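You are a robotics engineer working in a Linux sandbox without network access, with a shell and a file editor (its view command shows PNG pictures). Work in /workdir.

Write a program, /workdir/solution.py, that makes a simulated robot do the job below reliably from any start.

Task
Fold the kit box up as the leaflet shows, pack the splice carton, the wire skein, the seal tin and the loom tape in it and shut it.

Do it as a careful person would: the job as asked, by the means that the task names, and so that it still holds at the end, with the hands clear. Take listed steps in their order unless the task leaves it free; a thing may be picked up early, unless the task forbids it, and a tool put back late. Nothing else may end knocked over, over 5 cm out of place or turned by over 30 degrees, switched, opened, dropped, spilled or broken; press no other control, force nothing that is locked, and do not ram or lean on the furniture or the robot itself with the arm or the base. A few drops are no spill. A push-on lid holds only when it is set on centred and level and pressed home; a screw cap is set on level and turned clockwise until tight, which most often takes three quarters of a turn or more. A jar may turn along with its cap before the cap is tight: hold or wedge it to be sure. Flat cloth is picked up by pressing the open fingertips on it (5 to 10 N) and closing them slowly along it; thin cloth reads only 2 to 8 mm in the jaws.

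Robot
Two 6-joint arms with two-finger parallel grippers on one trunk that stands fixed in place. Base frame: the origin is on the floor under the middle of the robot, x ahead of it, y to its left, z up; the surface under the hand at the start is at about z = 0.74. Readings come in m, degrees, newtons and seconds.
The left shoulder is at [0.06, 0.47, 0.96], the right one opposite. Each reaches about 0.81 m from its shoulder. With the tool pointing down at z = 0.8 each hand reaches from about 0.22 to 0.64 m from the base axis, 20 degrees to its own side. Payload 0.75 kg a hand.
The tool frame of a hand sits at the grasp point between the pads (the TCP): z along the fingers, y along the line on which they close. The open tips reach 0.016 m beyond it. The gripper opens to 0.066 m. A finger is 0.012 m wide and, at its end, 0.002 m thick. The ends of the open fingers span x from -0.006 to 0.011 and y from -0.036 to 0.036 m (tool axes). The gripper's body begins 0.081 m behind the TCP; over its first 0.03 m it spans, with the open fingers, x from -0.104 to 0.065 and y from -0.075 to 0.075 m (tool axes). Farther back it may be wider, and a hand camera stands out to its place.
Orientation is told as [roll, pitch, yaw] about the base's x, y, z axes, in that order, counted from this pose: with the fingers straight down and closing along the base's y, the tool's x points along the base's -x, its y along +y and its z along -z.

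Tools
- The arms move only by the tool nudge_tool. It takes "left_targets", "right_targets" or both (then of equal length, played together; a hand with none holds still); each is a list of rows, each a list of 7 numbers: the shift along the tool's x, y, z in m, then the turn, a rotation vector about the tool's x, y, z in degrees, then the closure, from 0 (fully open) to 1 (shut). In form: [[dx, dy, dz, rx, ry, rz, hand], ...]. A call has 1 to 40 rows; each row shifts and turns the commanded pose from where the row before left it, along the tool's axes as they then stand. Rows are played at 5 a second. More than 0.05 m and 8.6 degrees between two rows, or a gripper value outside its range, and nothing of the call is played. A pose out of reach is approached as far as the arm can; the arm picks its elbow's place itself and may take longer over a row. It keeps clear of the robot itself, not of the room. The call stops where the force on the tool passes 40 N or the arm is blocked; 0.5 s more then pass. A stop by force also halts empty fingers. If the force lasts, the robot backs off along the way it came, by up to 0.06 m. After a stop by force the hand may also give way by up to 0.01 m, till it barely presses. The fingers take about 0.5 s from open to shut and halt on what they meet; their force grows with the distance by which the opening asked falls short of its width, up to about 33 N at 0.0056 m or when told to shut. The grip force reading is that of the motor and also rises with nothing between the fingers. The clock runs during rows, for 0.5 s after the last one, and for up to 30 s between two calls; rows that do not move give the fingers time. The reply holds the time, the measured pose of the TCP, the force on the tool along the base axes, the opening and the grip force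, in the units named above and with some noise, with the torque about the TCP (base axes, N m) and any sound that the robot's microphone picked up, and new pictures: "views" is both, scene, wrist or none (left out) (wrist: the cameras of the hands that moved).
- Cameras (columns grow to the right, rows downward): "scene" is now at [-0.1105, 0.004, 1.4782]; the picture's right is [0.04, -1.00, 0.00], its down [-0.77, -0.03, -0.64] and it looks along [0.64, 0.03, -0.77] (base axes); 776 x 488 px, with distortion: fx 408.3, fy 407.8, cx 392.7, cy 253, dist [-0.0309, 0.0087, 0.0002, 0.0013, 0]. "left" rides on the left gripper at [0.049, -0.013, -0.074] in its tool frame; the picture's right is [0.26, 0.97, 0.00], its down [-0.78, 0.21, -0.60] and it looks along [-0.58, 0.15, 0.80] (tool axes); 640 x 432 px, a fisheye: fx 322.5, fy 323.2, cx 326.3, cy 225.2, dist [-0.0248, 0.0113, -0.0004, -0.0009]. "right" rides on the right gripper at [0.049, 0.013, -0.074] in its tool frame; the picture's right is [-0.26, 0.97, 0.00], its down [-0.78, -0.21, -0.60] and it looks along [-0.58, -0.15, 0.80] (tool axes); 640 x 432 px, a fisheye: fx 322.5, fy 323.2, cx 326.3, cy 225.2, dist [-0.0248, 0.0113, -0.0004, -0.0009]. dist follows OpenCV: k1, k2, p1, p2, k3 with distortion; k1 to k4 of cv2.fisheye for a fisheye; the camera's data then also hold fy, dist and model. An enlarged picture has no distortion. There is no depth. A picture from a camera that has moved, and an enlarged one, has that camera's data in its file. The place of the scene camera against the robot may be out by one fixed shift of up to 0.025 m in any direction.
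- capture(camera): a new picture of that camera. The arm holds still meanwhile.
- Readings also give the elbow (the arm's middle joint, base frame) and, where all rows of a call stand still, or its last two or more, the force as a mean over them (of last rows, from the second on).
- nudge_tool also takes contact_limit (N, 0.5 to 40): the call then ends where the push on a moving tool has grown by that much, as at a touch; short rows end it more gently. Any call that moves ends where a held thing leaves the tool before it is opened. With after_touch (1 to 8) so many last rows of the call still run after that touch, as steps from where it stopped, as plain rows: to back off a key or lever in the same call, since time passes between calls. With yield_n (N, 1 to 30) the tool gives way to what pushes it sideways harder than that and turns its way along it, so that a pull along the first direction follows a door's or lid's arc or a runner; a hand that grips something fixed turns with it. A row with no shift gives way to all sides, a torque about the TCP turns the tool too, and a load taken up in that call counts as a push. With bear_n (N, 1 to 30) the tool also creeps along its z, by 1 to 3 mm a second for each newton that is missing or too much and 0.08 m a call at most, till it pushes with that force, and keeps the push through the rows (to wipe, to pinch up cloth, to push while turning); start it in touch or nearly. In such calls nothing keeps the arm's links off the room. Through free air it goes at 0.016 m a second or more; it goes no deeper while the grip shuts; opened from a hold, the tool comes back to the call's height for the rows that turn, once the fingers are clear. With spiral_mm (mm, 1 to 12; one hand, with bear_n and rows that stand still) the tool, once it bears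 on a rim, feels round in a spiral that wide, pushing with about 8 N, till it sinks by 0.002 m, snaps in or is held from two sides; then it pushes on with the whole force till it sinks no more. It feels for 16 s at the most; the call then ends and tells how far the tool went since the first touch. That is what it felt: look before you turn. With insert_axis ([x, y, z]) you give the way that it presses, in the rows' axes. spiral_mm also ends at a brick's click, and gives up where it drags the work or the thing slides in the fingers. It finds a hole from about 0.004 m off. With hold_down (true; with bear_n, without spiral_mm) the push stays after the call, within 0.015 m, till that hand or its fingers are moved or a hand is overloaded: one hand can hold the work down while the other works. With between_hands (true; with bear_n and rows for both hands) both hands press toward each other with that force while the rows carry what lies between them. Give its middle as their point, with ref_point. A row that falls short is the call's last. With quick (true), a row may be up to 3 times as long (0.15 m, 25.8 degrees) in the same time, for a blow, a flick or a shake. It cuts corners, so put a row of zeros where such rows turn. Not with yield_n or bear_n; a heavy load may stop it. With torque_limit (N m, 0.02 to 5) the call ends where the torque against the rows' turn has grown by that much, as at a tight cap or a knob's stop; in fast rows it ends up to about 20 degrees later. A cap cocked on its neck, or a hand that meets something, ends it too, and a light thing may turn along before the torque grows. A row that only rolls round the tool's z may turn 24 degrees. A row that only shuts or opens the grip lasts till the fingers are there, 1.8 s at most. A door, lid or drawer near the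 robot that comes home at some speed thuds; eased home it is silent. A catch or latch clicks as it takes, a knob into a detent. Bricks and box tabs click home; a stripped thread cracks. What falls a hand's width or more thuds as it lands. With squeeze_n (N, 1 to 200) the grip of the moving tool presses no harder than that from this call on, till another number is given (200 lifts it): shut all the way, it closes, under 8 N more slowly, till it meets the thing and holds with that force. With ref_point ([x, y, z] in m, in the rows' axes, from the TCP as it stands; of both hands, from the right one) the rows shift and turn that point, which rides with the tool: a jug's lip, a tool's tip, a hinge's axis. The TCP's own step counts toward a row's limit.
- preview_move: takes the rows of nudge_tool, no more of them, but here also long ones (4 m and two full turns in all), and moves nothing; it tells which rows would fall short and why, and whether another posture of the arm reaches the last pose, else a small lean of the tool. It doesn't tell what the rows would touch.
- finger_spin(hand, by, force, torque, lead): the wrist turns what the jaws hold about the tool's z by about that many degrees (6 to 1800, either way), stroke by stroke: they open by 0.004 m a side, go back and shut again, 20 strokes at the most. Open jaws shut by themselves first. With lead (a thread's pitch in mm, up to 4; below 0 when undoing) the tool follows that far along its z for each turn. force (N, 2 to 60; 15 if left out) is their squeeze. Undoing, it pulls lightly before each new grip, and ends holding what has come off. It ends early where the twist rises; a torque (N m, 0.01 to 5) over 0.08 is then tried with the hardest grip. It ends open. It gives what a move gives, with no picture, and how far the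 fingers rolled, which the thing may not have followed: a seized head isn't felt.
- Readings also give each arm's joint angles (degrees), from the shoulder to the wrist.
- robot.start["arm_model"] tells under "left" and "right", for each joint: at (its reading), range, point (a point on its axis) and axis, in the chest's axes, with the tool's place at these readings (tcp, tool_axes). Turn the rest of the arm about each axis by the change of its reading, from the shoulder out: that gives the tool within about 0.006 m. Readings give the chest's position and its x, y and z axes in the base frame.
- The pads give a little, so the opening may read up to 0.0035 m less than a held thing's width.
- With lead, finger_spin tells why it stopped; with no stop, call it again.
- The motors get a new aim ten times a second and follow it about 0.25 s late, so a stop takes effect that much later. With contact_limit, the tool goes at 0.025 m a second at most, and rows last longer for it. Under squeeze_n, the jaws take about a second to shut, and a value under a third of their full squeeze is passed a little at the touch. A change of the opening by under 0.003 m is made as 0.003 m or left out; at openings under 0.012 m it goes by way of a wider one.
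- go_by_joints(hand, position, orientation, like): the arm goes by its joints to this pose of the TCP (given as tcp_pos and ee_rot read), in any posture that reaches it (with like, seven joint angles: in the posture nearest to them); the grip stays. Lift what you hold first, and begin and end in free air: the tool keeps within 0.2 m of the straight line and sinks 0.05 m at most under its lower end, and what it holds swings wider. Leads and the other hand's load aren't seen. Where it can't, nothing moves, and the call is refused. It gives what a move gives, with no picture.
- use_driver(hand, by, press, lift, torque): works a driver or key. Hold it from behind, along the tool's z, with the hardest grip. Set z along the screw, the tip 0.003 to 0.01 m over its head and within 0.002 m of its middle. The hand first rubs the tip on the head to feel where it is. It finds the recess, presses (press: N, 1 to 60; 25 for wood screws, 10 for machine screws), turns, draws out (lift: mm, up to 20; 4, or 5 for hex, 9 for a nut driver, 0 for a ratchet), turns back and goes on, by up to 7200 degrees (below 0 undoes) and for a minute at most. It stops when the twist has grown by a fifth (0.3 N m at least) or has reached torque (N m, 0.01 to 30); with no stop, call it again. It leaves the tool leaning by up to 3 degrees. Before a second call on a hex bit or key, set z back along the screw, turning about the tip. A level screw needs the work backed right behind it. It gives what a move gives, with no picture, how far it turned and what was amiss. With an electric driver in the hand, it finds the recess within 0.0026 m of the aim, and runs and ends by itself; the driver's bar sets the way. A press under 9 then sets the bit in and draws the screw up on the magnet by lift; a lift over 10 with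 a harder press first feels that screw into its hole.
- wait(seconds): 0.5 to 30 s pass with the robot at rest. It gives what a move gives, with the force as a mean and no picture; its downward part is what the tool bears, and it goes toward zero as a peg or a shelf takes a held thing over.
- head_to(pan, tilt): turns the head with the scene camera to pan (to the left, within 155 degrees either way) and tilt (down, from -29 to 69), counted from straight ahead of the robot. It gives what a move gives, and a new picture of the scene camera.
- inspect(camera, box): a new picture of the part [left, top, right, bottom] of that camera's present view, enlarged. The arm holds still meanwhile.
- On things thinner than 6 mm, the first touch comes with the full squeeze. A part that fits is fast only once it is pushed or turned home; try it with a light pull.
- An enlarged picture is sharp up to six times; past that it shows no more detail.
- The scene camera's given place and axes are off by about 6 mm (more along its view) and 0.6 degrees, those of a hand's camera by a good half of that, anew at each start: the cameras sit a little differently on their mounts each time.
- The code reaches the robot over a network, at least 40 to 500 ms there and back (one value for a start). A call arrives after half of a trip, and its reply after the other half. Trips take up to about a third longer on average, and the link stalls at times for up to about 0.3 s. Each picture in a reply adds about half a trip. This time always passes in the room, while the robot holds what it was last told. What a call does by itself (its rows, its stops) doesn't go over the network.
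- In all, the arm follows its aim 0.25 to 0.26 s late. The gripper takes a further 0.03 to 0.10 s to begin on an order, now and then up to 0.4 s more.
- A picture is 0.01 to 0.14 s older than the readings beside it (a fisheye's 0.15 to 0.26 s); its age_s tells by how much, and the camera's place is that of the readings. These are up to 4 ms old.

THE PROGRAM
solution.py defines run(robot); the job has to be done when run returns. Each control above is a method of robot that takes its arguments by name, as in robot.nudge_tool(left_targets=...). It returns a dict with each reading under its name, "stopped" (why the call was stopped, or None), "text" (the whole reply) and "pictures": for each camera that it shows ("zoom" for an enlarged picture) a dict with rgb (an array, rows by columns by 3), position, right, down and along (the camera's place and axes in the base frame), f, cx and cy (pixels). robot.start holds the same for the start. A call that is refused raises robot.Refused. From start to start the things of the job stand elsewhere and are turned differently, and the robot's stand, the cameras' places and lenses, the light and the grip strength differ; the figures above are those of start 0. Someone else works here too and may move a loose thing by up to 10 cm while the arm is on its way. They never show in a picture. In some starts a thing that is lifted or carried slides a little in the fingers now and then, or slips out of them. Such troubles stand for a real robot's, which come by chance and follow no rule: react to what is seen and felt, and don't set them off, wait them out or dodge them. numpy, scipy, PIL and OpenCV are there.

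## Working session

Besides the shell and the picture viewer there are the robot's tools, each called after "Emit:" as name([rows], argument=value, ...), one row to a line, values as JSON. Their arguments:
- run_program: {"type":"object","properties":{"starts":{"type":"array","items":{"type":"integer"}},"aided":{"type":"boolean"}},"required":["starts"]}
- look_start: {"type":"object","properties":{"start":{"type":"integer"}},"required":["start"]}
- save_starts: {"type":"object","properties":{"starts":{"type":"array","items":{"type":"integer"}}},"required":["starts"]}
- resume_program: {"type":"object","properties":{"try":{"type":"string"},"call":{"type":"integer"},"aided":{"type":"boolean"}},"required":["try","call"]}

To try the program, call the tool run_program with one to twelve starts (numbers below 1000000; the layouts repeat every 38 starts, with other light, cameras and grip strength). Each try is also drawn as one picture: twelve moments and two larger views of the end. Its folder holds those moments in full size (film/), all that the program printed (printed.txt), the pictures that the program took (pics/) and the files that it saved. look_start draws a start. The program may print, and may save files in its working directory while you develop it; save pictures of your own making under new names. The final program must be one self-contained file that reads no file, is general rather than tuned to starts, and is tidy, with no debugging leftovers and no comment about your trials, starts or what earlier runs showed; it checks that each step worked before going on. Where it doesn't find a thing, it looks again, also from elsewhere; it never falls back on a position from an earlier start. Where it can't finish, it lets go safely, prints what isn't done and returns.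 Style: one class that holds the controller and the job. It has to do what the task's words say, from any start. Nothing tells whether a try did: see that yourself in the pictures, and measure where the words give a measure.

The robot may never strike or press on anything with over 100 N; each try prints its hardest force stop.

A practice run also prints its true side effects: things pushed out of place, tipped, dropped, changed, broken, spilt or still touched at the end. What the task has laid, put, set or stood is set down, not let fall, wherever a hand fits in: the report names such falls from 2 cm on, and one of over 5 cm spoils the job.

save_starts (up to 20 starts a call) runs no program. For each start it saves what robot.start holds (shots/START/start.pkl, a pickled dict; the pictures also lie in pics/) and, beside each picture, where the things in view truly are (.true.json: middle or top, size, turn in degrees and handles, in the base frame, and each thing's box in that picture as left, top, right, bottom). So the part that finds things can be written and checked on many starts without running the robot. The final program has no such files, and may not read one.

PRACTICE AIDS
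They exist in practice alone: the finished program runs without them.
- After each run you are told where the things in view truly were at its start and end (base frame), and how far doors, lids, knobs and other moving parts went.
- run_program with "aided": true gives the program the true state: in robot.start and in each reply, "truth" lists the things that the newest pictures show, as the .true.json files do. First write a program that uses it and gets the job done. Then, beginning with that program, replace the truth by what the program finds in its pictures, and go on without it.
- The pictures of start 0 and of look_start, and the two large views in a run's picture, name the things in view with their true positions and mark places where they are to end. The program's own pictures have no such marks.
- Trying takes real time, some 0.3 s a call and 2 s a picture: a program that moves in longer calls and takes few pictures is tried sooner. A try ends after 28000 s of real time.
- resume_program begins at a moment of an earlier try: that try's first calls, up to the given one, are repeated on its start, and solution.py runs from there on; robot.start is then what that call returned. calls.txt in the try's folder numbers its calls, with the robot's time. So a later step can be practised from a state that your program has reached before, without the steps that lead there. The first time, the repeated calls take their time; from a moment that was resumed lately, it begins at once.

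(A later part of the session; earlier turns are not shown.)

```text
truly, at the end (base frame, m): kit box middle [0.473, -0.009, 0.741], turned 15.0 degrees; splice carton middle [0.561, -0.303, 0.75], turned 34.0 degrees; kit box inside top [0.472, -0.008, 0.743], turned 15.0 degrees; wire skein middle [0.337, 0.521, 0.749], turned -33.0 degrees; seal tin middle [0.519, -0.402, 0.749], turned 112.0 degrees; loom tape middle [0.301, -0.288, 0.749], turned 76.0 degrees; kit box lid flap middle [0.38, 0.325, 0.741], turned to 0.0 degrees (shut 90.0, open 0.0); kit box right lid wing middle [0.511, 0.25, 0.741], turned to 0.0 degrees (shut 90.0, open 0.0); kit box lid middle [0.41, 0.218, 0.741], turned to 0.0 degrees (shut 90.0, open 0.0); kit box left lid wing middle [0.307, 0.193, 0.741], turned to 0.0 degrees (shut 90.0, open 0.0); kit box inner wall middle [0.519, -0.178, 0.741], turned to 0.0 degrees (shut 90.0, open 0.0); kit box left front ear middle [0.394, -0.158, 0.741], turned to -0.0 degrees (shut 90.0, open 0.0); kit box wall top middle [0.512, -0.152, 0.741], turned to -0.0 degrees (shut 90.0, open 0.0); kit box front wall middle [0.505, -0.126, 0.741], turned to -0.0 degrees (shut 90.0, open 0.0); kit box right back ear middle [0.552, 0.137, 0.741], turned to 0.0 degrees (shut 90.0, open 0.0); kit box back wall middle [0.441, 0.107, 0.741], turned to -0.0 degrees (shut 90.0, open 0.0)
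truly, parts that move: kit box left back ear turns from 90 (shut) to 0 (open) degrees: 0 at the start, 0 to 0 on the way, 0 at the end; kit box left lid wing turns from 90 (shut) to 0 (open) degrees: 0 at the start, 0 to 0 on the way, 0 at the end; kit box back wall turns from 90 (shut) to 0 (open) degrees: -0 at the start, -0 to -0 on the way, -0 at the end; kit box lid turns from 90 (shut) to 0 (open) degrees: 0 at the start, 0 to 0 on the way, 0 at the end; kit box left side turns from 90 (shut) to 0 (open) degrees: 0 at the start, 0 to 0 on the way, 0 at the end; kit box left front ear turns from 90 (shut) to 0 (open) degrees: -0 at the start, -0 to -0 on the way, -0 at the end; kit box lid flap turns from 90 (shut) to 0 (open) degrees: 0 at the start, 0 to 0 on the way, 0 at the end; kit box right back ear turns from 90 (shut) to 0 (open) degrees: 0 at the start, 0 to 0 on the way, 0 at the end
Traceback (most recent call last):
  File "solution.py", line 1516, in run
    def run(robot): Dev(robot).go(patience=4)
                    ~~~~~~~~~~~~~^^^^^^^^^^^^
  File "solution.py", line 1511, in go
    try: s.run()
         ~~~~~^^
  File "solution.py", line 1404, in run
    step()
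    ~~~~^^
  File "solution.py", line 1506, in g
    def g(): s.save(); s.say('STEP',t,'t=%.0f'%s.reading['time_s']); f()
                                                                     ~^^
  File "solution.py", line 1201, in clear_space
    self.find_things()
    ~~~~~~~~~~~~~~~~^^
  File "solution.py", line 1488, in find_things
    try: super().find_things()
         ~~~~~~~~~~~~~~~~~~~^^
  File "solution.py", line 751, in find_things
    found = {name: find_thing(view, name) for name in THINGS if name not in self.places}
                   ~~~~~~~~~~^^^^^^^^^^^^
  File "solution.py", line 401, in find_thing
    (_, colour, mark, _), masks = THINGS[name], colours(view.picture)
    ^^^^^^^^^^^^^^^^^^^^
ValueError: too many values to unpack (expected 4)

start 2: the program crashed; ended at 37 s after 15 calls; force stops 0; side effects: none; picture: runs/102_start2/film.png
truly, at the start (base frame, m): kit box middle [0.381, -0.006, 0.741], turned 19.0 degrees; splice carton middle [0.296, -0.304, 0.75], turned -36.0 degrees; kit box inside top [0.381, -0.004, 0.743], turned 19.0 degrees; wire skein middle [0.503, 0.327, 0.749], turned 22.0 degrees; seal tin middle [0.541, -0.256, 0.749], turned -36.0 degrees; loom tape middle [0.539, -0.38, 0.749], turned 110.0 degrees; kit box back wall middle [0.342, 0.108, 0.741], turned to -0.0 degrees (shut 90.0, open 0.0); kit box left back ear middle [0.233, 0.07, 0.741], turned to 0.0 degrees (shut 90.0, open 0.0); kit box right back ear middle [0.451, 0.145, 0.741], turned to 0.0 degrees (shut 90.0, open 0.0); kit box left side middle [0.272, -0.044, 0.741], turned to 0.0 degrees (shut 90.0, open 0.0); kit box right side middle [0.491, 0.032, 0.741], turned to 0.0 degrees (shut 90.0, open 0.0); kit box lid middle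 [0.304, 0.217, 0.741], turned to 0.0 degrees (shut 90.0, open 0.0); kit box left lid wing middle [0.203, 0.186, 0.741], turned to 0.0 degrees (shut 90.0, open 0.0); kit box right lid wing middle [0.403, 0.255, 0.741], turned to 0.0 degrees (shut 90.0, open 0.0); kit box front wall middle [0.421, -0.12, 0.741], turned to -0.0 degrees (shut 90.0, open 0.0); kit box left front ear middle [0.312, -0.159, 0.741], turned to -0.0 degrees (shut 90.0, open 0.0)
truly, at the end (base frame, m): kit box middle [0.381, -0.006, 0.741], turned 19.0 degrees; splice carton middle [0.296, -0.304, 0.75], turned -36.0 degrees; kit box inside top [0.381, -0.004, 0.743], turned 19.0 degrees; wire skein middle [0.503, 0.327, 0.749], turned 22.0 degrees; seal tin middle [0.541, -0.256, 0.749], turned -36.0 degrees; loom tape middle [0.539, -0.38, 0.749], turned 110.0 degrees; kit box right lid wing middle [0.403, 0.255, 0.741], turned to 0.0 degrees (shut 90.0, open 0.0); kit box lid flap middle [0.268, 0.322, 0.741], turned to 0.0 degrees (shut 90.0, open 0.0); kit box lid middle [0.304, 0.217, 0.741], turned to 0.0 degrees (shut 90.0, open 0.0); kit box inner wall middle [0.438, -0.172, 0.741], turned to 0.0 degrees (shut 90.0, open 0.0); kit box right back ear middle [0.451, 0.145, 0.741], turned to 0.0 degrees (shut 90.0, open 0.0); kit box wall top middle [0.43, -0.146, 0.741], turned to 0.0 degrees (shut 90.0, open 0.0); kit box left front ear middle [0.312, -0.159, 0.741], turned to -0.0 degrees (shut 90.0, open 0.0); kit box front wall middle [0.421, -0.12, 0.741], turned to -0.0 degrees (shut 90.0, open 0.0); kit box left lid wing middle [0.203, 0.186, 0.741], turned to 0.0 degrees (shut 90.0, open 0.0); kit box back wall middle [0.342, 0.108, 0.741], turned to -0.0 degrees (shut 90.0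, open 0.0)
truly, parts that move: kit box back wall turns from 90 (shut) to 0 (open) degrees: -0 at the start, -0 to -0 on the way, -0 at the end; kit box left back ear turns from 90 (shut) to 0 (open) degrees: 0 at the start, 0 to 0 on the way, 0 at the end; kit box right back ear turns from 90 (shut) to 0 (open) degrees: 0 at the start, 0 to 0 on the way, 0 at the end; kit box left side turns from 90 (shut) to 0 (open) degrees: 0 at the start, 0 to 0 on the way, 0 at the end; kit box right side turns from 90 (shut) to 0 (open) degrees: 0 at the start, 0 to 0 on the way, 0 at the end; kit box lid turns from 90 (shut) to 0 (open) degrees: 0 at the start, 0 to 0 on the way, 0 at the end; kit box left lid wing turns from 90 (shut) to 0 (open) degrees: 0 at the start, 0 to 0 on the way, 0 at the end; kit box right lid wing turns from 90 (shut) to 0 (open) degrees: 0 at the start, 0 to 0 on the way, 0 at the end
Traceback (most recent call last):
  File "solution.py", line 1516, in run
    def run(robot): Dev(robot).go(patience=4)
                    ~~~~~~~~~~~~~^^^^^^^^^^^^
  File "solution.py", line 1511, in go
    try: s.run()
         ~~~~~^^
  File "solution.py", line 1404, in run
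    step()
    ~~~~^^
  File "solution.py", line 1506, in g
    def g(): s.save(); s.say('STEP',t,'t=%.0f'%s.reading['time_s']); f()
                                                                     ~^^
  File "solution.py", line 1201, in clear_space
    self.find_things()
    ~~~~~~~~~~~~~~~~^^
  File "solution.py", line 1488, in find_things
    try: super().find_things()
         ~~~~~~~~~~~~~~~~~~~^^
  File "solution.py", line 751, in find_things
    found = {name: find_thing(view, name) for name in THINGS if name not in self.places}
                   ~~~~~~~~~~^^^^^^^^^^^^
  File "solution.py", line 401, in find_thing
    (_, colour, mark, _), masks = THINGS[name], colours(view.picture)
    ^^^^^^^^^^^^^^^^^^^^
ValueError: too many values to unpack (expected 4)

start 4: the program crashed; ended at 40 s after 15 calls; force stops 0; side effects: none; picture: runs/102_start4/film.png
truly, at the start (base frame, m): kit box middle [0.394, -0.069, 0.741], turned -20.0 degrees; splice carton middle [0.328, -0.353, 0.75], turned 6.0 degrees; kit box inside top [0.395, -0.068, 0.743], turned -20.0 degrees; wire skein middle [0.417, 0.386, 0.749], turned -172.0 degrees; seal tin middle [0.539, -0.403, 0.749], turned -141.0 degrees; loom tape middle [0.325, -0.517, 0.749], turned -136.0 degrees; kit box inner wall middle [0.333, -0.234, 0.741], turned to 0.0 degrees (shut 90.0, open 0.0); kit box wall top middle [0.343, -0.208, 0.741], turned to -0.0 degrees (shut 90.0, open 0.0); kit box front wall middle [0.352, -0.183, 0.741], turned to -0.0 degrees (shut 90.0, open 0.0); kit box right front ear middle [0.46, -0.224, 0.741], turned to -0.0 degrees (shut 90.0, open 0.0); kit box left side middle [0.286, -0.029, 0.741], turned to 0.0 degrees (shut 90.0, open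 0.0); kit box left front ear middle [0.243, -0.144, 0.741], turned to -0.0 degrees (shut 90.0, open 0.0); kit box left back ear middle [0.328, 0.083, 0.741], turned to 0.0 degrees (shut 90.0, open 0.0); kit box back wall middle [0.436, 0.044, 0.741], turned to -0.0 degrees (shut 90.0, open 0.0); kit box right side middle [0.503, -0.11, 0.741], turned to 0.0 degrees (shut 90.0, open 0.0); kit box left lid wing middle [0.379, 0.192, 0.741], turned to 0.0 degrees (shut 90.0, open 0.0)
truly, at the end (base frame, m): kit box middle [0.394, -0.069, 0.741], turned -20.0 degrees; splice carton middle [0.328, -0.353, 0.75], turned 6.0 degrees; kit box inside top [0.395, -0.068, 0.743], turned -20.0 degrees; wire skein middle [0.417, 0.386, 0.749], turned -172.0 degrees; seal tin middle [0.539, -0.403, 0.749], turned -141.0 degrees; loom tape middle [0.325, -0.517, 0.749], turned -136.0 degrees; kit box lid flap middle [0.515, 0.256, 0.741], turned to 0.0 degrees (shut 90.0, open 0.0); kit box right front ear middle [0.46, -0.224, 0.741], turned to -0.0 degrees (shut 90.0, open 0.0); kit box inner wall middle [0.333, -0.234, 0.741], turned to 0.0 degrees (shut 90.0, open 0.0); kit box wall top middle [0.343, -0.208, 0.741], turned to -0.0 degrees (shut 90.0, open 0.0); kit box left lid wing middle [0.379, 0.192, 0.741], turned to 0.0 degrees (shut 90.0, open 0.0); kit box front wall middle [0.352, -0.183, 0.741], turned to -0.0 degrees (shut 90.0, open 0.0); kit box lid middle [0.477, 0.152, 0.741], turned to 0.0 degrees (shut 90.0, open 0.0); kit box right side middle [0.503, -0.11, 0.741], turned to 0.0 degrees (shut 90.0, open 0.0); kit box left front ear middle [0.243, -0.144, 0.741], turned to -0.0 degrees (shut 90.0, open 0.0); kit box right lid wing middle [0.577, 0.118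, 0.741], turned to 0.0 degrees (shut 90.0, open 0.0)
truly, parts that move: kit box inner wall turns from 90 (shut) to 0 (open) degrees: 0 at the start, 0 to 0 on the way, 0 at the end; kit box wall top turns from 90 (shut) to 0 (open) degrees: -0 at the start, -0 to -0 on the way, -0 at the end; kit box front wall turns from 90 (shut) to 0 (open) degrees: -0 at the start, -0 to -0 on the way, -0 at the end; kit box right front ear turns from 90 (shut) to 0 (open) degrees: -0 at the start, -0 to -0 on the way, -0 at the end; kit box left side turns from 90 (shut) to 0 (open) degrees: 0 at the start, 0 to 0 on the way, 0 at the end; kit box left front ear turns from 90 (shut) to 0 (open) degrees: -0 at the start, -0 to -0 on the way, -0 at the end; kit box left back ear turns from 90 (shut) to 0 (open) degrees: 0 at the start, 0 to 0 on the way, 0 at the end; kit box back wall turns from 90 (shut) to 0 (open) degrees: -0 at the start, -0 to -0 on the way, -0 at the end
Traceback (most recent call last):
  File "solution.py", line 1516, in run
    def run(robot): Dev(robot).go(patience=4)
                    ~~~~~~~~~~~~~^^^^^^^^^^^^
  File "solution.py", line 1511, in go
    try: s.run()
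         ~~~~~^^
  File "solution.py", line 1404, in run
    step()
    ~~~~^^
  File "solution.py", line 1506, in g
    def g(): s.save(); s.say('STEP',t,'t=%.0f'%s.reading['time_s']); f()
                                                                     ~^^
  File "solution.py", line 1201, in clear_space
    self.find_things()
    ~~~~~~~~~~~~~~~~^^
  File "solution.py", line 1488, in find_things
    try: super().find_things()
         ~~~~~~~~~~~~~~~~~~~^^
  File "solution.py", line 751, in find_things
    found = {name: find_thing(view, name) for name in THINGS if name not in self.places}
                   ~~~~~~~~~~^^^^^^^^^^^^
  File "solution.py", line 401, in find_thing
    (_, colour, mark, _), masks = THINGS[name], colours(view.picture)
    ^^^^^^^^^^^^^^^^^^^^
ValueError: too many values to unpack (expected 4)

start 22: the program crashed; ended at 44 s after 15 calls; force stops 0; side effects: none; picture: runs/102_start22/film.png
truly, at the start (base frame, m): kit box middle [0.358, -0.132, 0.741], turned -11.0 degrees; splice carton middle [0.291, -0.41, 0.75], turned 90.0 degrees; kit box inside top [0.359, -0.13, 0.743], turned -11.0 degrees; wire skein middle [0.645, 0.488, 0.749], turned -53.0 degrees; seal tin middle [0.454, -0.367, 0.749], turned -165.0 degrees; loom tape middle [0.553, -0.247, 0.749], turned 70.0 degrees; kit box lid middle [0.404, 0.1, 0.741], turned to 0.0 degrees (shut 90.0, open 0.0); kit box left lid wing middle [0.3, 0.123, 0.741], turned to 0.0 degrees (shut 90.0, open 0.0); kit box back wall middle [0.381, -0.014, 0.741], turned to -0.0 degrees (shut 90.0, open 0.0); kit box left back ear middle [0.268, 0.008, 0.741], turned to 0.0 degrees (shut 90.0, open 0.0); kit box right lid wing middle [0.508, 0.082, 0.741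], turned to 0.0 degrees (shut 90.0, open 0.0); kit box lid flap middle [0.425, 0.209, 0.741], turned to 0.0 degrees (shut 90.0, open 0.0); kit box right back ear middle [0.495, -0.036, 0.741], turned to 0.0 degrees (shut 90.0, open 0.0); kit box left side middle [0.245, -0.11, 0.741], turned to 0.0 degrees (shut 90.0, open 0.0); kit box front wall middle [0.335, -0.251, 0.741], turned to -0.0 degrees (shut 90.0, open 0.0); kit box wall top middle [0.33, -0.278, 0.741], turned to -0.0 degrees (shut 90.0, open 0.0)
truly, at the end (base frame, m): kit box middle [0.358, -0.132, 0.741], turned -11.0 degrees; splice carton middle [0.291, -0.41, 0.75], turned 90.0 degrees; kit box inside top [0.359, -0.13, 0.743], turned -11.0 degrees; wire skein middle [0.645, 0.488, 0.749], turned -53.0 degrees; seal tin middle [0.454, -0.367, 0.749], turned -165.0 degrees; loom tape middle [0.553, -0.247, 0.749], turned 70.0 degrees; kit box right front ear middle [0.448, -0.275, 0.741], turned to -0.0 degrees (shut 90.0, open 0.0); kit box inner wall middle [0.324, -0.304, 0.741], turned to 0.0 degrees (shut 90.0, open 0.0); kit box wall top middle [0.33, -0.278, 0.741], turned to -0.0 degrees (shut 90.0, open 0.0); kit box front wall middle [0.335, -0.251, 0.741], turned to -0.0 degrees (shut 90.0, open 0.0); kit box lid flap middle [0.425, 0.209, 0.741], turned to 0.0 degrees (shut 90.0, open 0.0); kit box right side middle [0.472, -0.154, 0.741], turned to 0.0 degrees (shut 90.0, open 0.0); kit box left front ear middle [0.221, -0.23, 0.741], turned to -0.0 degrees (shut 90.0, open 0.0); kit box lid middle [0.404, 0.1, 0.741], turned to 0.0 degrees (shut 90.0, open 0.0); kit box left lid wing middle [0.3, 0.123, 0.741], turned to 0.0 degrees (shut 90.0, open 0.0); kit box right lid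 wing middle [0.508, 0.082, 0.741], turned to 0.0 degrees (shut 90.0, open 0.0)
truly, parts that move: kit box lid turns from 90 (shut) to 0 (open) degrees: 0 at the start, 0 to 0 on the way, 0 at the end; kit box left lid wing turns from 90 (shut) to 0 (open) degrees: 0 at the start, 0 to 0 on the way, 0 at the end; kit box back wall turns from 90 (shut) to 0 (open) degrees: -0 at the start, -0 to -0 on the way, -0 at the end; kit box left back ear turns from 90 (shut) to 0 (open) degrees: 0 at the start, 0 to 0 on the way, 0 at the end; kit box right lid wing turns from 90 (shut) to 0 (open) degrees: 0 at the start, 0 to 0 on the way, 0 at the end; kit box lid flap turns from 90 (shut) to 0 (open) degrees: 0 at the start, 0 to 0 on the way, 0 at the end; kit box right back ear turns from 90 (shut) to 0 (open) degrees: 0 at the start, 0 to 0 on the way, 0 at the end; kit box left side turns from 90 (shut) to 0 (open) degrees: 0 at the start, 0 to 0 on the way, 0 at the end
Traceback (most recent call last):
  File "solution.py", line 1516, in run
    def run(robot): Dev(robot).go(patience=4)
                    ~~~~~~~~~~~~~^^^^^^^^^^^^
  File "solution.py", line 1511, in go
    try: s.run()
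         ~~~~~^^
  File "solution.py", line 1404, in run
    step()
    ~~~~^^
  File "solution.py", line 1506, in g
    def g(): s.save(); s.say('STEP',t,'t=%.0f'%s.reading['time_s']); f()
                                                                     ~^^
  File "solution.py", line 1201, in clear_space
    self.find_things()
    ~~~~~~~~~~~~~~~~^^
  File "solution.py", line 1488, in find_things
    try: super().find_things()
         ~~~~~~~~~~~~~~~~~~~^^
  File "solution.py", line 751, in find_things
    found = {name: find_thing(view, name) for name in THINGS if name not in self.places}
                   ~~~~~~~~~~^^^^^^^^^^^^
  File "solution.py", line 401, in find_thing
    (_, colour, mark, _), masks = THINGS[name], colours(view.picture)
    ^^^^^^^^^^^^^^^^^^^^
ValueError: too many values to unpack (expected 4)

start 25: the program crashed; ended at 47 s after 15 calls; force stops 0; side effects: none; picture: runs/102_start25/film.png
truly, at the start (base frame, m): kit box middle [0.434, -0.176, 0.741], turned -7.0 degrees; splice carton middle [0.633, -0.271, 0.75], turned 50.0 degrees; kit box inside top [0.435, -0.174, 0.743], turned -7.0 degrees; wire skein middle [0.552, 0.339, 0.749], turned -23.0 degrees; seal tin middle [0.588, -0.536, 0.749], turned -134.0 degrees; loom tape middle [0.555, -0.418, 0.749], turned 173.0 degrees; kit box left lid wing middle [0.358, 0.074, 0.741], turned to 0.0 degrees (shut 90.0, open 0.0); kit box inner wall middle [0.413, -0.35, 0.741], turned to 0.0 degrees (shut 90.0, open 0.0); kit box left back ear middle [0.334, -0.043, 0.741], turned to 0.0 degrees (shut 90.0, open 0.0); kit box wall top middle [0.416, -0.323, 0.741], turned to -0.0 degrees (shut 90.0, open 0.0); kit box front wall middle [0.42, -0.296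, 0.741], turned to -0.0 degrees (shut 90.0, open 0.0); kit box lid middle [0.463, 0.058, 0.741], turned to 0.0 degrees (shut 90.0, open 0.0); kit box back wall middle [0.449, -0.056, 0.741], turned to -0.0 degrees (shut 90.0, open 0.0); kit box left front ear middle [0.305, -0.284, 0.741], turned to -0.0 degrees (shut 90.0, open 0.0); kit box right front ear middle [0.534, -0.312, 0.741], turned to -0.0 degrees (shut 90.0, open 0.0); kit box lid flap middle [0.476, 0.169, 0.741], turned to 0.0 degrees (shut 90.0, open 0.0)
truly, at the end (base frame, m): kit box middle [0.434, -0.176, 0.741], turned -7.0 degrees; splice carton middle [0.633, -0.271, 0.75], turned 50.0 degrees; kit box inside top [0.435, -0.174, 0.743], turned -7.0 degrees; wire skein middle [0.552, 0.339, 0.749], turned -23.0 degrees; seal tin middle [0.588, -0.536, 0.749], turned -134.0 degrees; loom tape middle [0.555, -0.418, 0.749], turned 173.0 degrees; kit box inner wall middle [0.413, -0.35, 0.741], turned to 0.0 degrees (shut 90.0, open 0.0); kit box wall top middle [0.416, -0.323, 0.741], turned to -0.0 degrees (shut 90.0, open 0.0); kit box front wall middle [0.42, -0.296, 0.741], turned to -0.0 degrees (shut 90.0, open 0.0); kit box right front ear middle [0.534, -0.312, 0.741], turned to -0.0 degrees (shut 90.0, open 0.0); kit box left front ear middle [0.305, -0.284, 0.741], turned to -0.0 degrees (shut 90.0, open 0.0); kit box lid flap middle [0.476, 0.169, 0.741], turned to 0.0 degrees (shut 90.0, open 0.0); kit box right side middle [0.549, -0.19, 0.741], turned to 0.0 degrees (shut 90.0, open 0.0); kit box left side middle [0.32, -0.162, 0.741], turned to 0.0 degrees (shut 90.0, open 0.0); kit box left lid wing middle [0.358, 0.074, 0.741], turned to 0.0 degrees (shut 90.0, open 0.0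); kit box lid middle [0.463, 0.058, 0.741], turned to 0.0 degrees (shut 90.0, open 0.0)
truly, parts that move: kit box left lid wing turns from 90 (shut) to 0 (open) degrees: 0 at the start, 0 to 0 on the way, 0 at the end; kit box inner wall turns from 90 (shut) to 0 (open) degrees: 0 at the start, 0 to 0 on the way, 0 at the end; kit box left back ear turns from 90 (shut) to 0 (open) degrees: 0 at the start, 0 to 0 on the way, 0 at the end; kit box wall top turns from 90 (shut) to 0 (open) degrees: -0 at the start, -0 to -0 on the way, -0 at the end; kit box front wall turns from 90 (shut) to 0 (open) degrees: -0 at the start, -0 to -0 on the way, -0 at the end; kit box lid turns from 90 (shut) to 0 (open) degrees: 0 at the start, 0 to 0 on the way, 0 at the end; kit box back wall turns from 90 (shut) to 0 (open) degrees: -0 at the start, -0 to -0 on the way, -0 at the end; kit box left front ear turns from 90 (shut) to 0 (open) degrees: -0 at the start, -0 to -0 on the way, -0 at the end
Traceback (most recent call last):
  File "solution.py", line 1516, in run
    def run(robot): Dev(robot).go(patience=4)
                    ~~~~~~~~~~~~~^^^^^^^^^^^^
  File "solution.py", line 1511, in go
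    try: s.run()
         ~~~~~^^
  File "solution.py", line 1404, in run
    step()
    ~~~~^^
  File "solution.py", line 1506, in g
    def g(): s.save(); s.say('STEP',t,'t=%.0f'%s.reading['time_s']); f()
                                                                     ~^^
  File "solution.py", line 1201, in clear_space
    self.find_things()
    ~~~~~~~~~~~~~~~~^^
  File "solution.py", line 1488, in find_things
    try: super().find_things()
         ~~~~~~~~~~~~~~~~~~~^^
  File "solution.py", line 751, in find_things
    found = {name: find_thing(view, name) for name in THINGS if name not in self.places}
                   ~~~~~~~~~~^^^^^^^^^^^^
  File "solution.py", line 401, in find_thing
    (_, colour, mark, _), masks = THINGS[name], colours(view.picture)
    ^^^^^^^^^^^^^^^^^^^^
ValueError: too many values to unpack (expected 4)

start 34: the program crashed; ended at 43 s after 15 calls; force stops 0; side effects: none; picture: runs/102_start34/film.png
truly, at the start (base frame, m): kit box middle [0.371, -0.182, 0.741], turned -15.0 degrees; splice carton middle [0.413, -0.577, 0.75], turned -175.0 degrees; kit box inside top [0.371, -0.18, 0.743], turned -15.0 degrees; wire skein middle [0.405, 0.285, 0.749], turned -22.0 degrees; seal tin middle [0.613, -0.371, 0.749], turned 125.0 degrees; loom tape middle [0.41, -0.466, 0.749], turned -89.0 degrees; kit box left back ear middle [0.291, -0.035, 0.741], turned to 0.0 degrees (shut 90.0, open 0.0); kit box left side middle [0.259, -0.151, 0.741], turned to 0.0 degrees (shut 90.0, open 0.0); kit box back wall middle [0.403, -0.065, 0.741], turned to -0.0 degrees (shut 90.0, open 0.0); kit box left lid wing middle [0.332, 0.077, 0.741], turned to 0.0 degrees (shut 90.0, open 0.0); kit box inner wall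 middle [0.325, -0.351, 0.741], turned to 0.0 degrees (shut 90.0, open 0.0); kit box wall top middle [0.332, -0.325, 0.741], turned to -0.0 degrees (shut 90.0, open 0.0); kit box front wall middle [0.339, -0.298, 0.741], turned to -0.0 degrees (shut 90.0, open 0.0); kit box right front ear middle [0.45, -0.33, 0.741], turned to -0.0 degrees (shut 90.0, open 0.0); kit box lid middle [0.433, 0.046, 0.741], turned to 0.0 degrees (shut 90.0, open 0.0); kit box left front ear middle [0.227, -0.269, 0.741], turned to -0.0 degrees (shut 90.0, open 0.0)
truly, at the end (base frame, m): kit box middle [0.371, -0.182, 0.741], turned -15.0 degrees; splice carton middle [0.413, -0.577, 0.75], turned -175.0 degrees; kit box inside top [0.371, -0.18, 0.743], turned -15.0 degrees; wire skein middle [0.405, 0.285, 0.749], turned -22.0 degrees; seal tin middle [0.613, -0.371, 0.749], turned 125.0 degrees; loom tape middle [0.41, -0.466, 0.749], turned -89.0 degrees; kit box right front ear middle [0.45, -0.33, 0.741], turned to -0.0 degrees (shut 90.0, open 0.0); kit box inner wall middle [0.325, -0.351, 0.741], turned to 0.0 degrees (shut 90.0, open 0.0); kit box wall top middle [0.332, -0.325, 0.741], turned to -0.0 degrees (shut 90.0, open 0.0); kit box front wall middle [0.339, -0.298, 0.741], turned to -0.0 degrees (shut 90.0, open 0.0); kit box right side middle [0.483, -0.212, 0.741], turned to 0.0 degrees (shut 90.0, open 0.0); kit box left front ear middle [0.227, -0.269, 0.741], turned to -0.0 degrees (shut 90.0, open 0.0); kit box lid flap middle [0.463, 0.153, 0.741], turned to 0.0 degrees (shut 90.0, open 0.0); kit box left side middle [0.259, -0.151, 0.741], turned to 0.0 degrees (shut 90.0, open 0.0); kit box right back ear middle [0.514, -0.096, 0.741], turned to 0.0 degrees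 (shut 90.0, open 0.0); kit box left lid wing middle [0.332, 0.077, 0.741], turned to 0.0 degrees (shut 90.0, open 0.0)
truly, parts that move: kit box left back ear turns from 90 (shut) to 0 (open) degrees: 0 at the start, 0 to 0 on the way, 0 at the end; kit box left side turns from 90 (shut) to 0 (open) degrees: 0 at the start, 0 to 0 on the way, 0 at the end; kit box back wall turns from 90 (shut) to 0 (open) degrees: -0 at the start, -0 to -0 on the way, -0 at the end; kit box left lid wing turns from 90 (shut) to 0 (open) degrees: 0 at the start, 0 to 0 on the way, 0 at the end; kit box inner wall turns from 90 (shut) to 0 (open) degrees: 0 at the start, 0 to 0 on the way, 0 at the end; kit box wall top turns from 90 (shut) to 0 (open) degrees: -0 at the start, -0 to -0 on the way, -0 at the end; kit box front wall turns from 90 (shut) to 0 (open) degrees: -0 at the start, -0 to -0 on the way, -0 at the end; kit box right front ear turns from 90 (shut) to 0 (open) degrees: -0 at the start, -0 to -0 on the way, -0 at the end
Traceback (most recent call last):
  File "solution.py", line 1516, in run
    def run(robot): Dev(robot).go(patience=4)
                    ~~~~~~~~~~~~~^^^^^^^^^^^^
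  File "solution.py", line 1511, in go
    try: s.run()
         ~~~~~^^
  File "solution.py", line 1404, in run
    step()
    ~~~~^^
  File "solution.py", line 1506, in g
    def g(): s.save(); s.say('STEP',t,'t=%.0f'%s.reading['time_s']); f()
                                                                     ~^^
  File "solution.py", line 1201, in clear_space
    self.find_things()
    ~~~~~~~~~~~~~~~~^^
  File "solution.py", line 1488, in find_things
    try: super().find_things()
         ~~~~~~~~~~~~~~~~~~~^^
  File "solution.py", line 751, in find_things
    found = {name: find_thing(view, name) for name in THINGS if name not in self.places}
                   ~~~~~~~~~~^^^^^^^^^^^^
  File "solution.py", line 401, in find_thing
    (_, colour, mark, _), masks = THINGS[name], colours(view.picture)
    ^^^^^^^^^^^^^^^^^^^^
ValueError: too many values to unpack (expected 4)

start 37: the program crashed; ended at 37 s after 15 calls; force stops 0; side effects: none; picture: runs/102_start37/film.png
truly, at the start (base frame, m): kit box middle [0.395, 0.013, 0.741], turned 18.0 degrees; splice carton middle [0.518, -0.354, 0.75], turned -178.0 degrees; kit box inside top [0.394, 0.015, 0.743], turned 18.0 degrees; wire skein middle [0.38, 0.451, 0.749], turned 125.0 degrees; seal tin middle [0.453, -0.256, 0.749], turned -32.0 degrees; loom tape middle [0.3, -0.228, 0.749], turned 21.0 degrees; kit box back wall middle [0.357, 0.128, 0.741], turned to -0.0 degrees (shut 90.0, open 0.0); kit box left front ear middle [0.323, -0.139, 0.741], turned to -0.0 degrees (shut 90.0, open 0.0); kit box inner wall middle [0.449, -0.153, 0.741], turned to 0.0 degrees (shut 90.0, open 0.0); kit box left back ear middle [0.248, 0.092, 0.741], turned to 0.0 degrees (shut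 90.0, open 0.0); kit box wall top middle [0.441, -0.127, 0.741], turned to 0.0 degrees (shut 90.0, open 0.0); kit box front wall middle [0.432, -0.101, 0.741], turned to -0.0 degrees (shut 90.0, open 0.0); kit box lid middle [0.321, 0.238, 0.741], turned to 0.0 degrees (shut 90.0, open 0.0); kit box left lid wing middle [0.22, 0.208, 0.741], turned to 0.0 degrees (shut 90.0, open 0.0); kit box right back ear middle [0.467, 0.164, 0.741], turned to 0.0 degrees (shut 90.0, open 0.0); kit box left side middle [0.285, -0.022, 0.741], turned to 0.0 degrees (shut 90.0, open 0.0)
truly, at the end (base frame, m): kit box middle [0.395, 0.013, 0.741], turned 18.0 degrees; splice carton middle [0.518, -0.354, 0.75], turned -178.0 degrees; kit box inside top [0.394, 0.015, 0.743], turned 18.0 degrees; wire skein middle [0.38, 0.451, 0.749], turned 125.0 degrees; seal tin middle [0.453, -0.256, 0.749], turned -32.0 degrees; loom tape middle [0.3, -0.228, 0.749], turned 21.0 degrees; kit box right lid wing middle [0.421, 0.274, 0.741], turned to 0.0 degrees (shut 90.0, open 0.0); kit box lid flap middle [0.287, 0.344, 0.741], turned to 0.0 degrees (shut 90.0, open 0.0); kit box lid middle [0.321, 0.238, 0.741], turned to 0.0 degrees (shut 90.0, open 0.0); kit box right back ear middle [0.467, 0.164, 0.741], turned to 0.0 degrees (shut 90.0, open 0.0); kit box inner wall middle [0.449, -0.153, 0.741], turned to 0.0 degrees (shut 90.0, open 0.0); kit box left lid wing middle [0.22, 0.208, 0.741], turned to 0.0 degrees (shut 90.0, open 0.0); kit box wall top middle [0.441, -0.127, 0.741], turned to 0.0 degrees (shut 90.0, open 0.0); kit box back wall middle [0.357, 0.128, 0.741], turned to -0.0 degrees (shut 90.0, open 0.0); kit box left front ear middle [0.323, -0.139, 0.741], turned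 to -0.0 degrees (shut 90.0, open 0.0); kit box front wall middle [0.432, -0.101, 0.741], turned to -0.0 degrees (shut 90.0, open 0.0)
truly, parts that move: kit box back wall turns from 90 (shut) to 0 (open) degrees: -0 at the start, -0 to -0 on the way, -0 at the end; kit box left front ear turns from 90 (shut) to 0 (open) degrees: -0 at the start, -0 to -0 on the way, -0 at the end; kit box inner wall turns from 90 (shut) to 0 (open) degrees: 0 at the start, 0 to 0 on the way, 0 at the end; kit box left back ear turns from 90 (shut) to 0 (open) degrees: 0 at the start, 0 to 0 on the way, 0 at the end; kit box wall top turns from 90 (shut) to 0 (open) degrees: 0 at the start, 0 to 0 on the way, 0 at the end; kit box front wall turns from 90 (shut) to 0 (open) degrees: -0 at the start, -0 to -0 on the way, -0 at the end; kit box lid turns from 90 (shut) to 0 (open) degrees: 0 at the start, 0 to 0 on the way, 0 at the end; kit box left lid wing turns from 90 (shut) to 0 (open) degrees: 0 at the start, 0 to 0 on the way, 0 at the end
Traceback (most recent call last):
  File "solution.py", line 1516, in run
    def run(robot): Dev(robot).go(patience=4)
                    ~~~~~~~~~~~~~^^^^^^^^^^^^
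  File "solution.py", line 1511, in go
    try: s.run()
         ~~~~~^^
  File "solution.py", line 1404, in run
    step()
    ~~~~^^
  File "solution.py", line 1506, in g
    def g(): s.save(); s.say('STEP',t,'t=%.0f'%s.reading['time_s']); f()
                                                                     ~^^
  File "solution.py", line 1201, in clear_space
    self.find_things()
    ~~~~~~~~~~~~~~~~^^
  File "solution.py", line 1488, in find_things
    try: super().find_things()
         ~~~~~~~~~~~~~~~~~~~^^
  File "solution.py", line 751, in find_things
    found = {name: find_thing(view, name) for name in THINGS if name not in self.places}
                   ~~~~~~~~~~^^^^^^^^^^^^
  File "solution.py", line 401, in find_thing
    (_, colour, mark, _), masks = THINGS[name], colours(view.picture)
    ^^^^^^^^^^^^^^^^^^^^
ValueError: too many values to unpack (expected 4)

start 18: the program crashed; ended at 39 s after 15 calls; force stops 0; side effects: none; picture: runs/102_start18/film.png
truly, at the start (base frame, m): kit box middle [0.45, 0.001, 0.741], turned -9.0 degrees; splice carton middle [0.602, -0.212, 0.75], turned -168.0 degrees; kit box inside top [0.45, 0.003, 0.743], turned -9.0 degrees; wire skein middle [0.412, 0.445, 0.749], turned 119.0 degrees; seal tin middle [0.484, -0.319, 0.749], turned -88.0 degrees; loom tape middle [0.348, -0.433, 0.749], turned 166.0 degrees; kit box inner wall middle [0.422, -0.172, 0.741], turned to 0.0 degrees (shut 90.0, open 0.0); kit box wall top middle [0.427, -0.145, 0.741], turned to -0.0 degrees (shut 90.0, open 0.0); kit box front wall middle [0.431, -0.118, 0.741], turned to -0.0 degrees (shut 90.0, open 0.0); kit box left front ear middle [0.317, -0.102, 0.741], turned to -0.0 degrees (shut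 90.0, open 0.0); kit box left back ear middle [0.355, 0.138, 0.741], turned to 0.0 degrees (shut 90.0, open 0.0); kit box left side middle [0.336, 0.019, 0.741], turned to 0.0 degrees (shut 90.0, open 0.0); kit box back wall middle [0.469, 0.12, 0.741], turned to -0.0 degrees (shut 90.0, open 0.0); kit box right front ear middle [0.545, -0.138, 0.741], turned to -0.0 degrees (shut 90.0, open 0.0); kit box left lid wing middle [0.383, 0.254, 0.741], turned to 0.0 degrees (shut 90.0, open 0.0); kit box lid middle [0.487, 0.234, 0.741], turned to 0.0 degrees (shut 90.0, open 0.0)
truly, at the end (base frame, m): kit box middle [0.45, 0.001, 0.741], turned -9.0 degrees; splice carton middle [0.602, -0.212, 0.75], turned -168.0 degrees; kit box inside top [0.45, 0.003, 0.743], turned -9.0 degrees; wire skein middle [0.412, 0.445, 0.749], turned 119.0 degrees; seal tin middle [0.484, -0.319, 0.749], turned -88.0 degrees; loom tape middle [0.348, -0.433, 0.749], turned 166.0 degrees; kit box lid flap middle [0.505, 0.344, 0.741], turned to 0.0 degrees (shut 90.0, open 0.0); kit box left lid wing middle [0.383, 0.254, 0.741], turned to 0.0 degrees (shut 90.0, open 0.0); kit box lid middle [0.487, 0.234, 0.741], turned to 0.0 degrees (shut 90.0, open 0.0); kit box inner wall middle [0.422, -0.172, 0.741], turned to 0.0 degrees (shut 90.0, open 0.0); kit box right lid wing middle [0.592, 0.221, 0.741], turned to 0.0 degrees (shut 90.0, open 0.0); kit box wall top middle [0.427, -0.145, 0.741], turned to -0.0 degrees (shut 90.0, open 0.0); kit box left back ear middle [0.355, 0.138, 0.741], turned to 0.0 degrees (shut 90.0, open 0.0); kit box front wall middle [0.431, -0.118, 0.741], turned to -0.0 degrees (shut 90.0, open 0.0); kit box right front ear middle [0.545, -0.138, 0.741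], turned to -0.0 degrees (shut 90.0, open 0.0); kit box back wall middle [0.469, 0.12, 0.741], turned to -0.0 degrees (shut 90.0, open 0.0)
truly, parts that move: kit box inner wall turns from 90 (shut) to 0 (open) degrees: 0 at the start, 0 to 0 on the way, 0 at the end; kit box wall top turns from 90 (shut) to 0 (open) degrees: -0 at the start, -0 to -0 on the way, -0 at the end; kit box front wall turns from 90 (shut) to 0 (open) degrees: -0 at the start, -0 to -0 on the way, -0 at the end; kit box left front ear turns from 90 (shut) to 0 (open) degrees: -0 at the start, -0 to -0 on the way, -0 at the end; kit box left back ear turns from 90 (shut) to 0 (open) degrees: 0 at the start, 0 to 0 on the way, 0 at the end; kit box left side turns from 90 (shut) to 0 (open) degrees: 0 at the start, 0 to 0 on the way, 0 at the end; kit box back wall turns from 90 (shut) to 0 (open) degrees: -0 at the start, -0 to -0 on the way, -0 at the end; kit box right front ear turns from 90 (shut) to 0 (open) degrees: -0 at the start, -0 to -0 on the way, -0 at the end
Traceback (most recent call last):
  File "solution.py", line 1516, in run
    def run(robot): Dev(robot).go(patience=4)
                    ~~~~~~~~~~~~~^^^^^^^^^^^^
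  File "solution.py", line 1511, in go
    try: s.run()
         ~~~~~^^
  File "solution.py", line 1404, in run
    step()
    ~~~~^^
  File "solution.py", line 1506, in g
    def g(): s.save(); s.say('STEP',t,'t=%.0f'%s.reading['time_s']); f()
                                                                     ~^^
  File "solution.py", line 1201, in clear_space
    self.find_things()
    ~~~~~~~~~~~~~~~~^^
  File "solution.py", line 1488, in find_things
    try: super().find_things()
         ~~~~~~~~~~~~~~~~~~~^^
  File "solution.py", line 751, in find_things
    found = {name: find_thing(view, name) for name in THINGS if name not in self.places}
                   ~~~~~~~~~~^^^^^^^^^^^^
  File "solution.py", line 401, in find_thing
    (_, colour, mark, _), masks = THINGS[name], colours(view.picture)
    ^^^^^^^^^^^^^^^^^^^^
ValueError: too many values to unpack (expected 4)
```

```bash
cd /workdir; python3 dev/sum.py 102
```

```text
== 102_start0Traceback (most recent call last):
  File "/workdir/dev/sum.py", line 5, in <module>
    print('  again:',{k:v for k,v in c.items() if v>(2 if k.startswith('carry') else 1)},'slides',sum('centre_' in l for l in L),'maxwrong',max(float(l.split()[2]) for l in L if ' LOOK ' in l))
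                                                                                                                                            ~~~^^^^^^^^^^^^^^^^^^^^^^^^^^^^^^^^^^^^^^^^^^^^^^^^^
ValueError: max() iterable argument is empty
```

```bash
cd /workdir && grep -n "THINGS" src/*.py && wc -l src/*.py
```

```text
src/a_geom.py:242:THINGS = {'splice carton': Thing(Shape(70, 42, 0, 20, True), 'yellow', Shape(70, 42, 0, 20, True), (34, 36), 10),
src/b_vision.py:146:    (_, colour, mark, _), masks = THINGS[name], colours(view.picture)
src/d_look.py:136:                found = {name: find_thing(view, name) for name in THINGS if name not in self.places}
src/d_look.py:138:                if len(self.places) == len(THINGS):
src/d_look.py:140:        raise RuntimeError('not in sight: ' + ', '.join(name for name in THINGS if name not in self.places))
src/f_things.py:13:            solid(THINGS[name].body, place) for name, place in self.places.items() if name != but]))
src/f_things.py:23:        top = self.local(np.r_[self.places[name][:2], TABLE_Z + THINGS[name].body.top])
src/f_things.py:40:        body, (x, y, yaw), obstacles = THINGS[name].body, self.places[name], self.obstacles(name)
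src/f_things.py:59:            apart = np.linalg.norm(points[:, None, :2] - obstacles[:, :2], axis=2) - THINGS[name].body.length / 2
src/f_things.py:99:        self.move(hand, [take._replace(gap=0)], settle=5, squeeze_n=THINGS[name].squeeze)
src/g_job.py:25:        for name, thing in THINGS.items():
src/g_job.py:30:                for other in set(THINGS) - {name}:
src/g_job.py:32:                    room = np.minimum(room, apart - THINGS[other].body.length / 2 - 20)
src/g_job.py:156:            unpacked = [name for name, thing in THINGS.items()
src/g_job.py:167:        length, width = THINGS[name].body[:2]
src/g_job.py:171:            solid(THINGS[other].body, place) for other, place in self.places.items() if other != name)]))
src/g_job.py:174:        wish = self.mirror @ np.r_[THINGS[name].slot, CARD] + 4 * Y
src/z_dev.py:74:        finally: s.say('THINGS',*[f'{k[-4:]} {v}' for k,v in s.places.items()]); s.save()
  255 src/a_geom.py
  160 src/b_vision.py
  200 src/c_motion.py
  140 src/d_look.py
  305 src/e_fold.py
  117 src/f_things.py
  236 src/g_job.py
  100 src/z_dev.py
 1513 total
```

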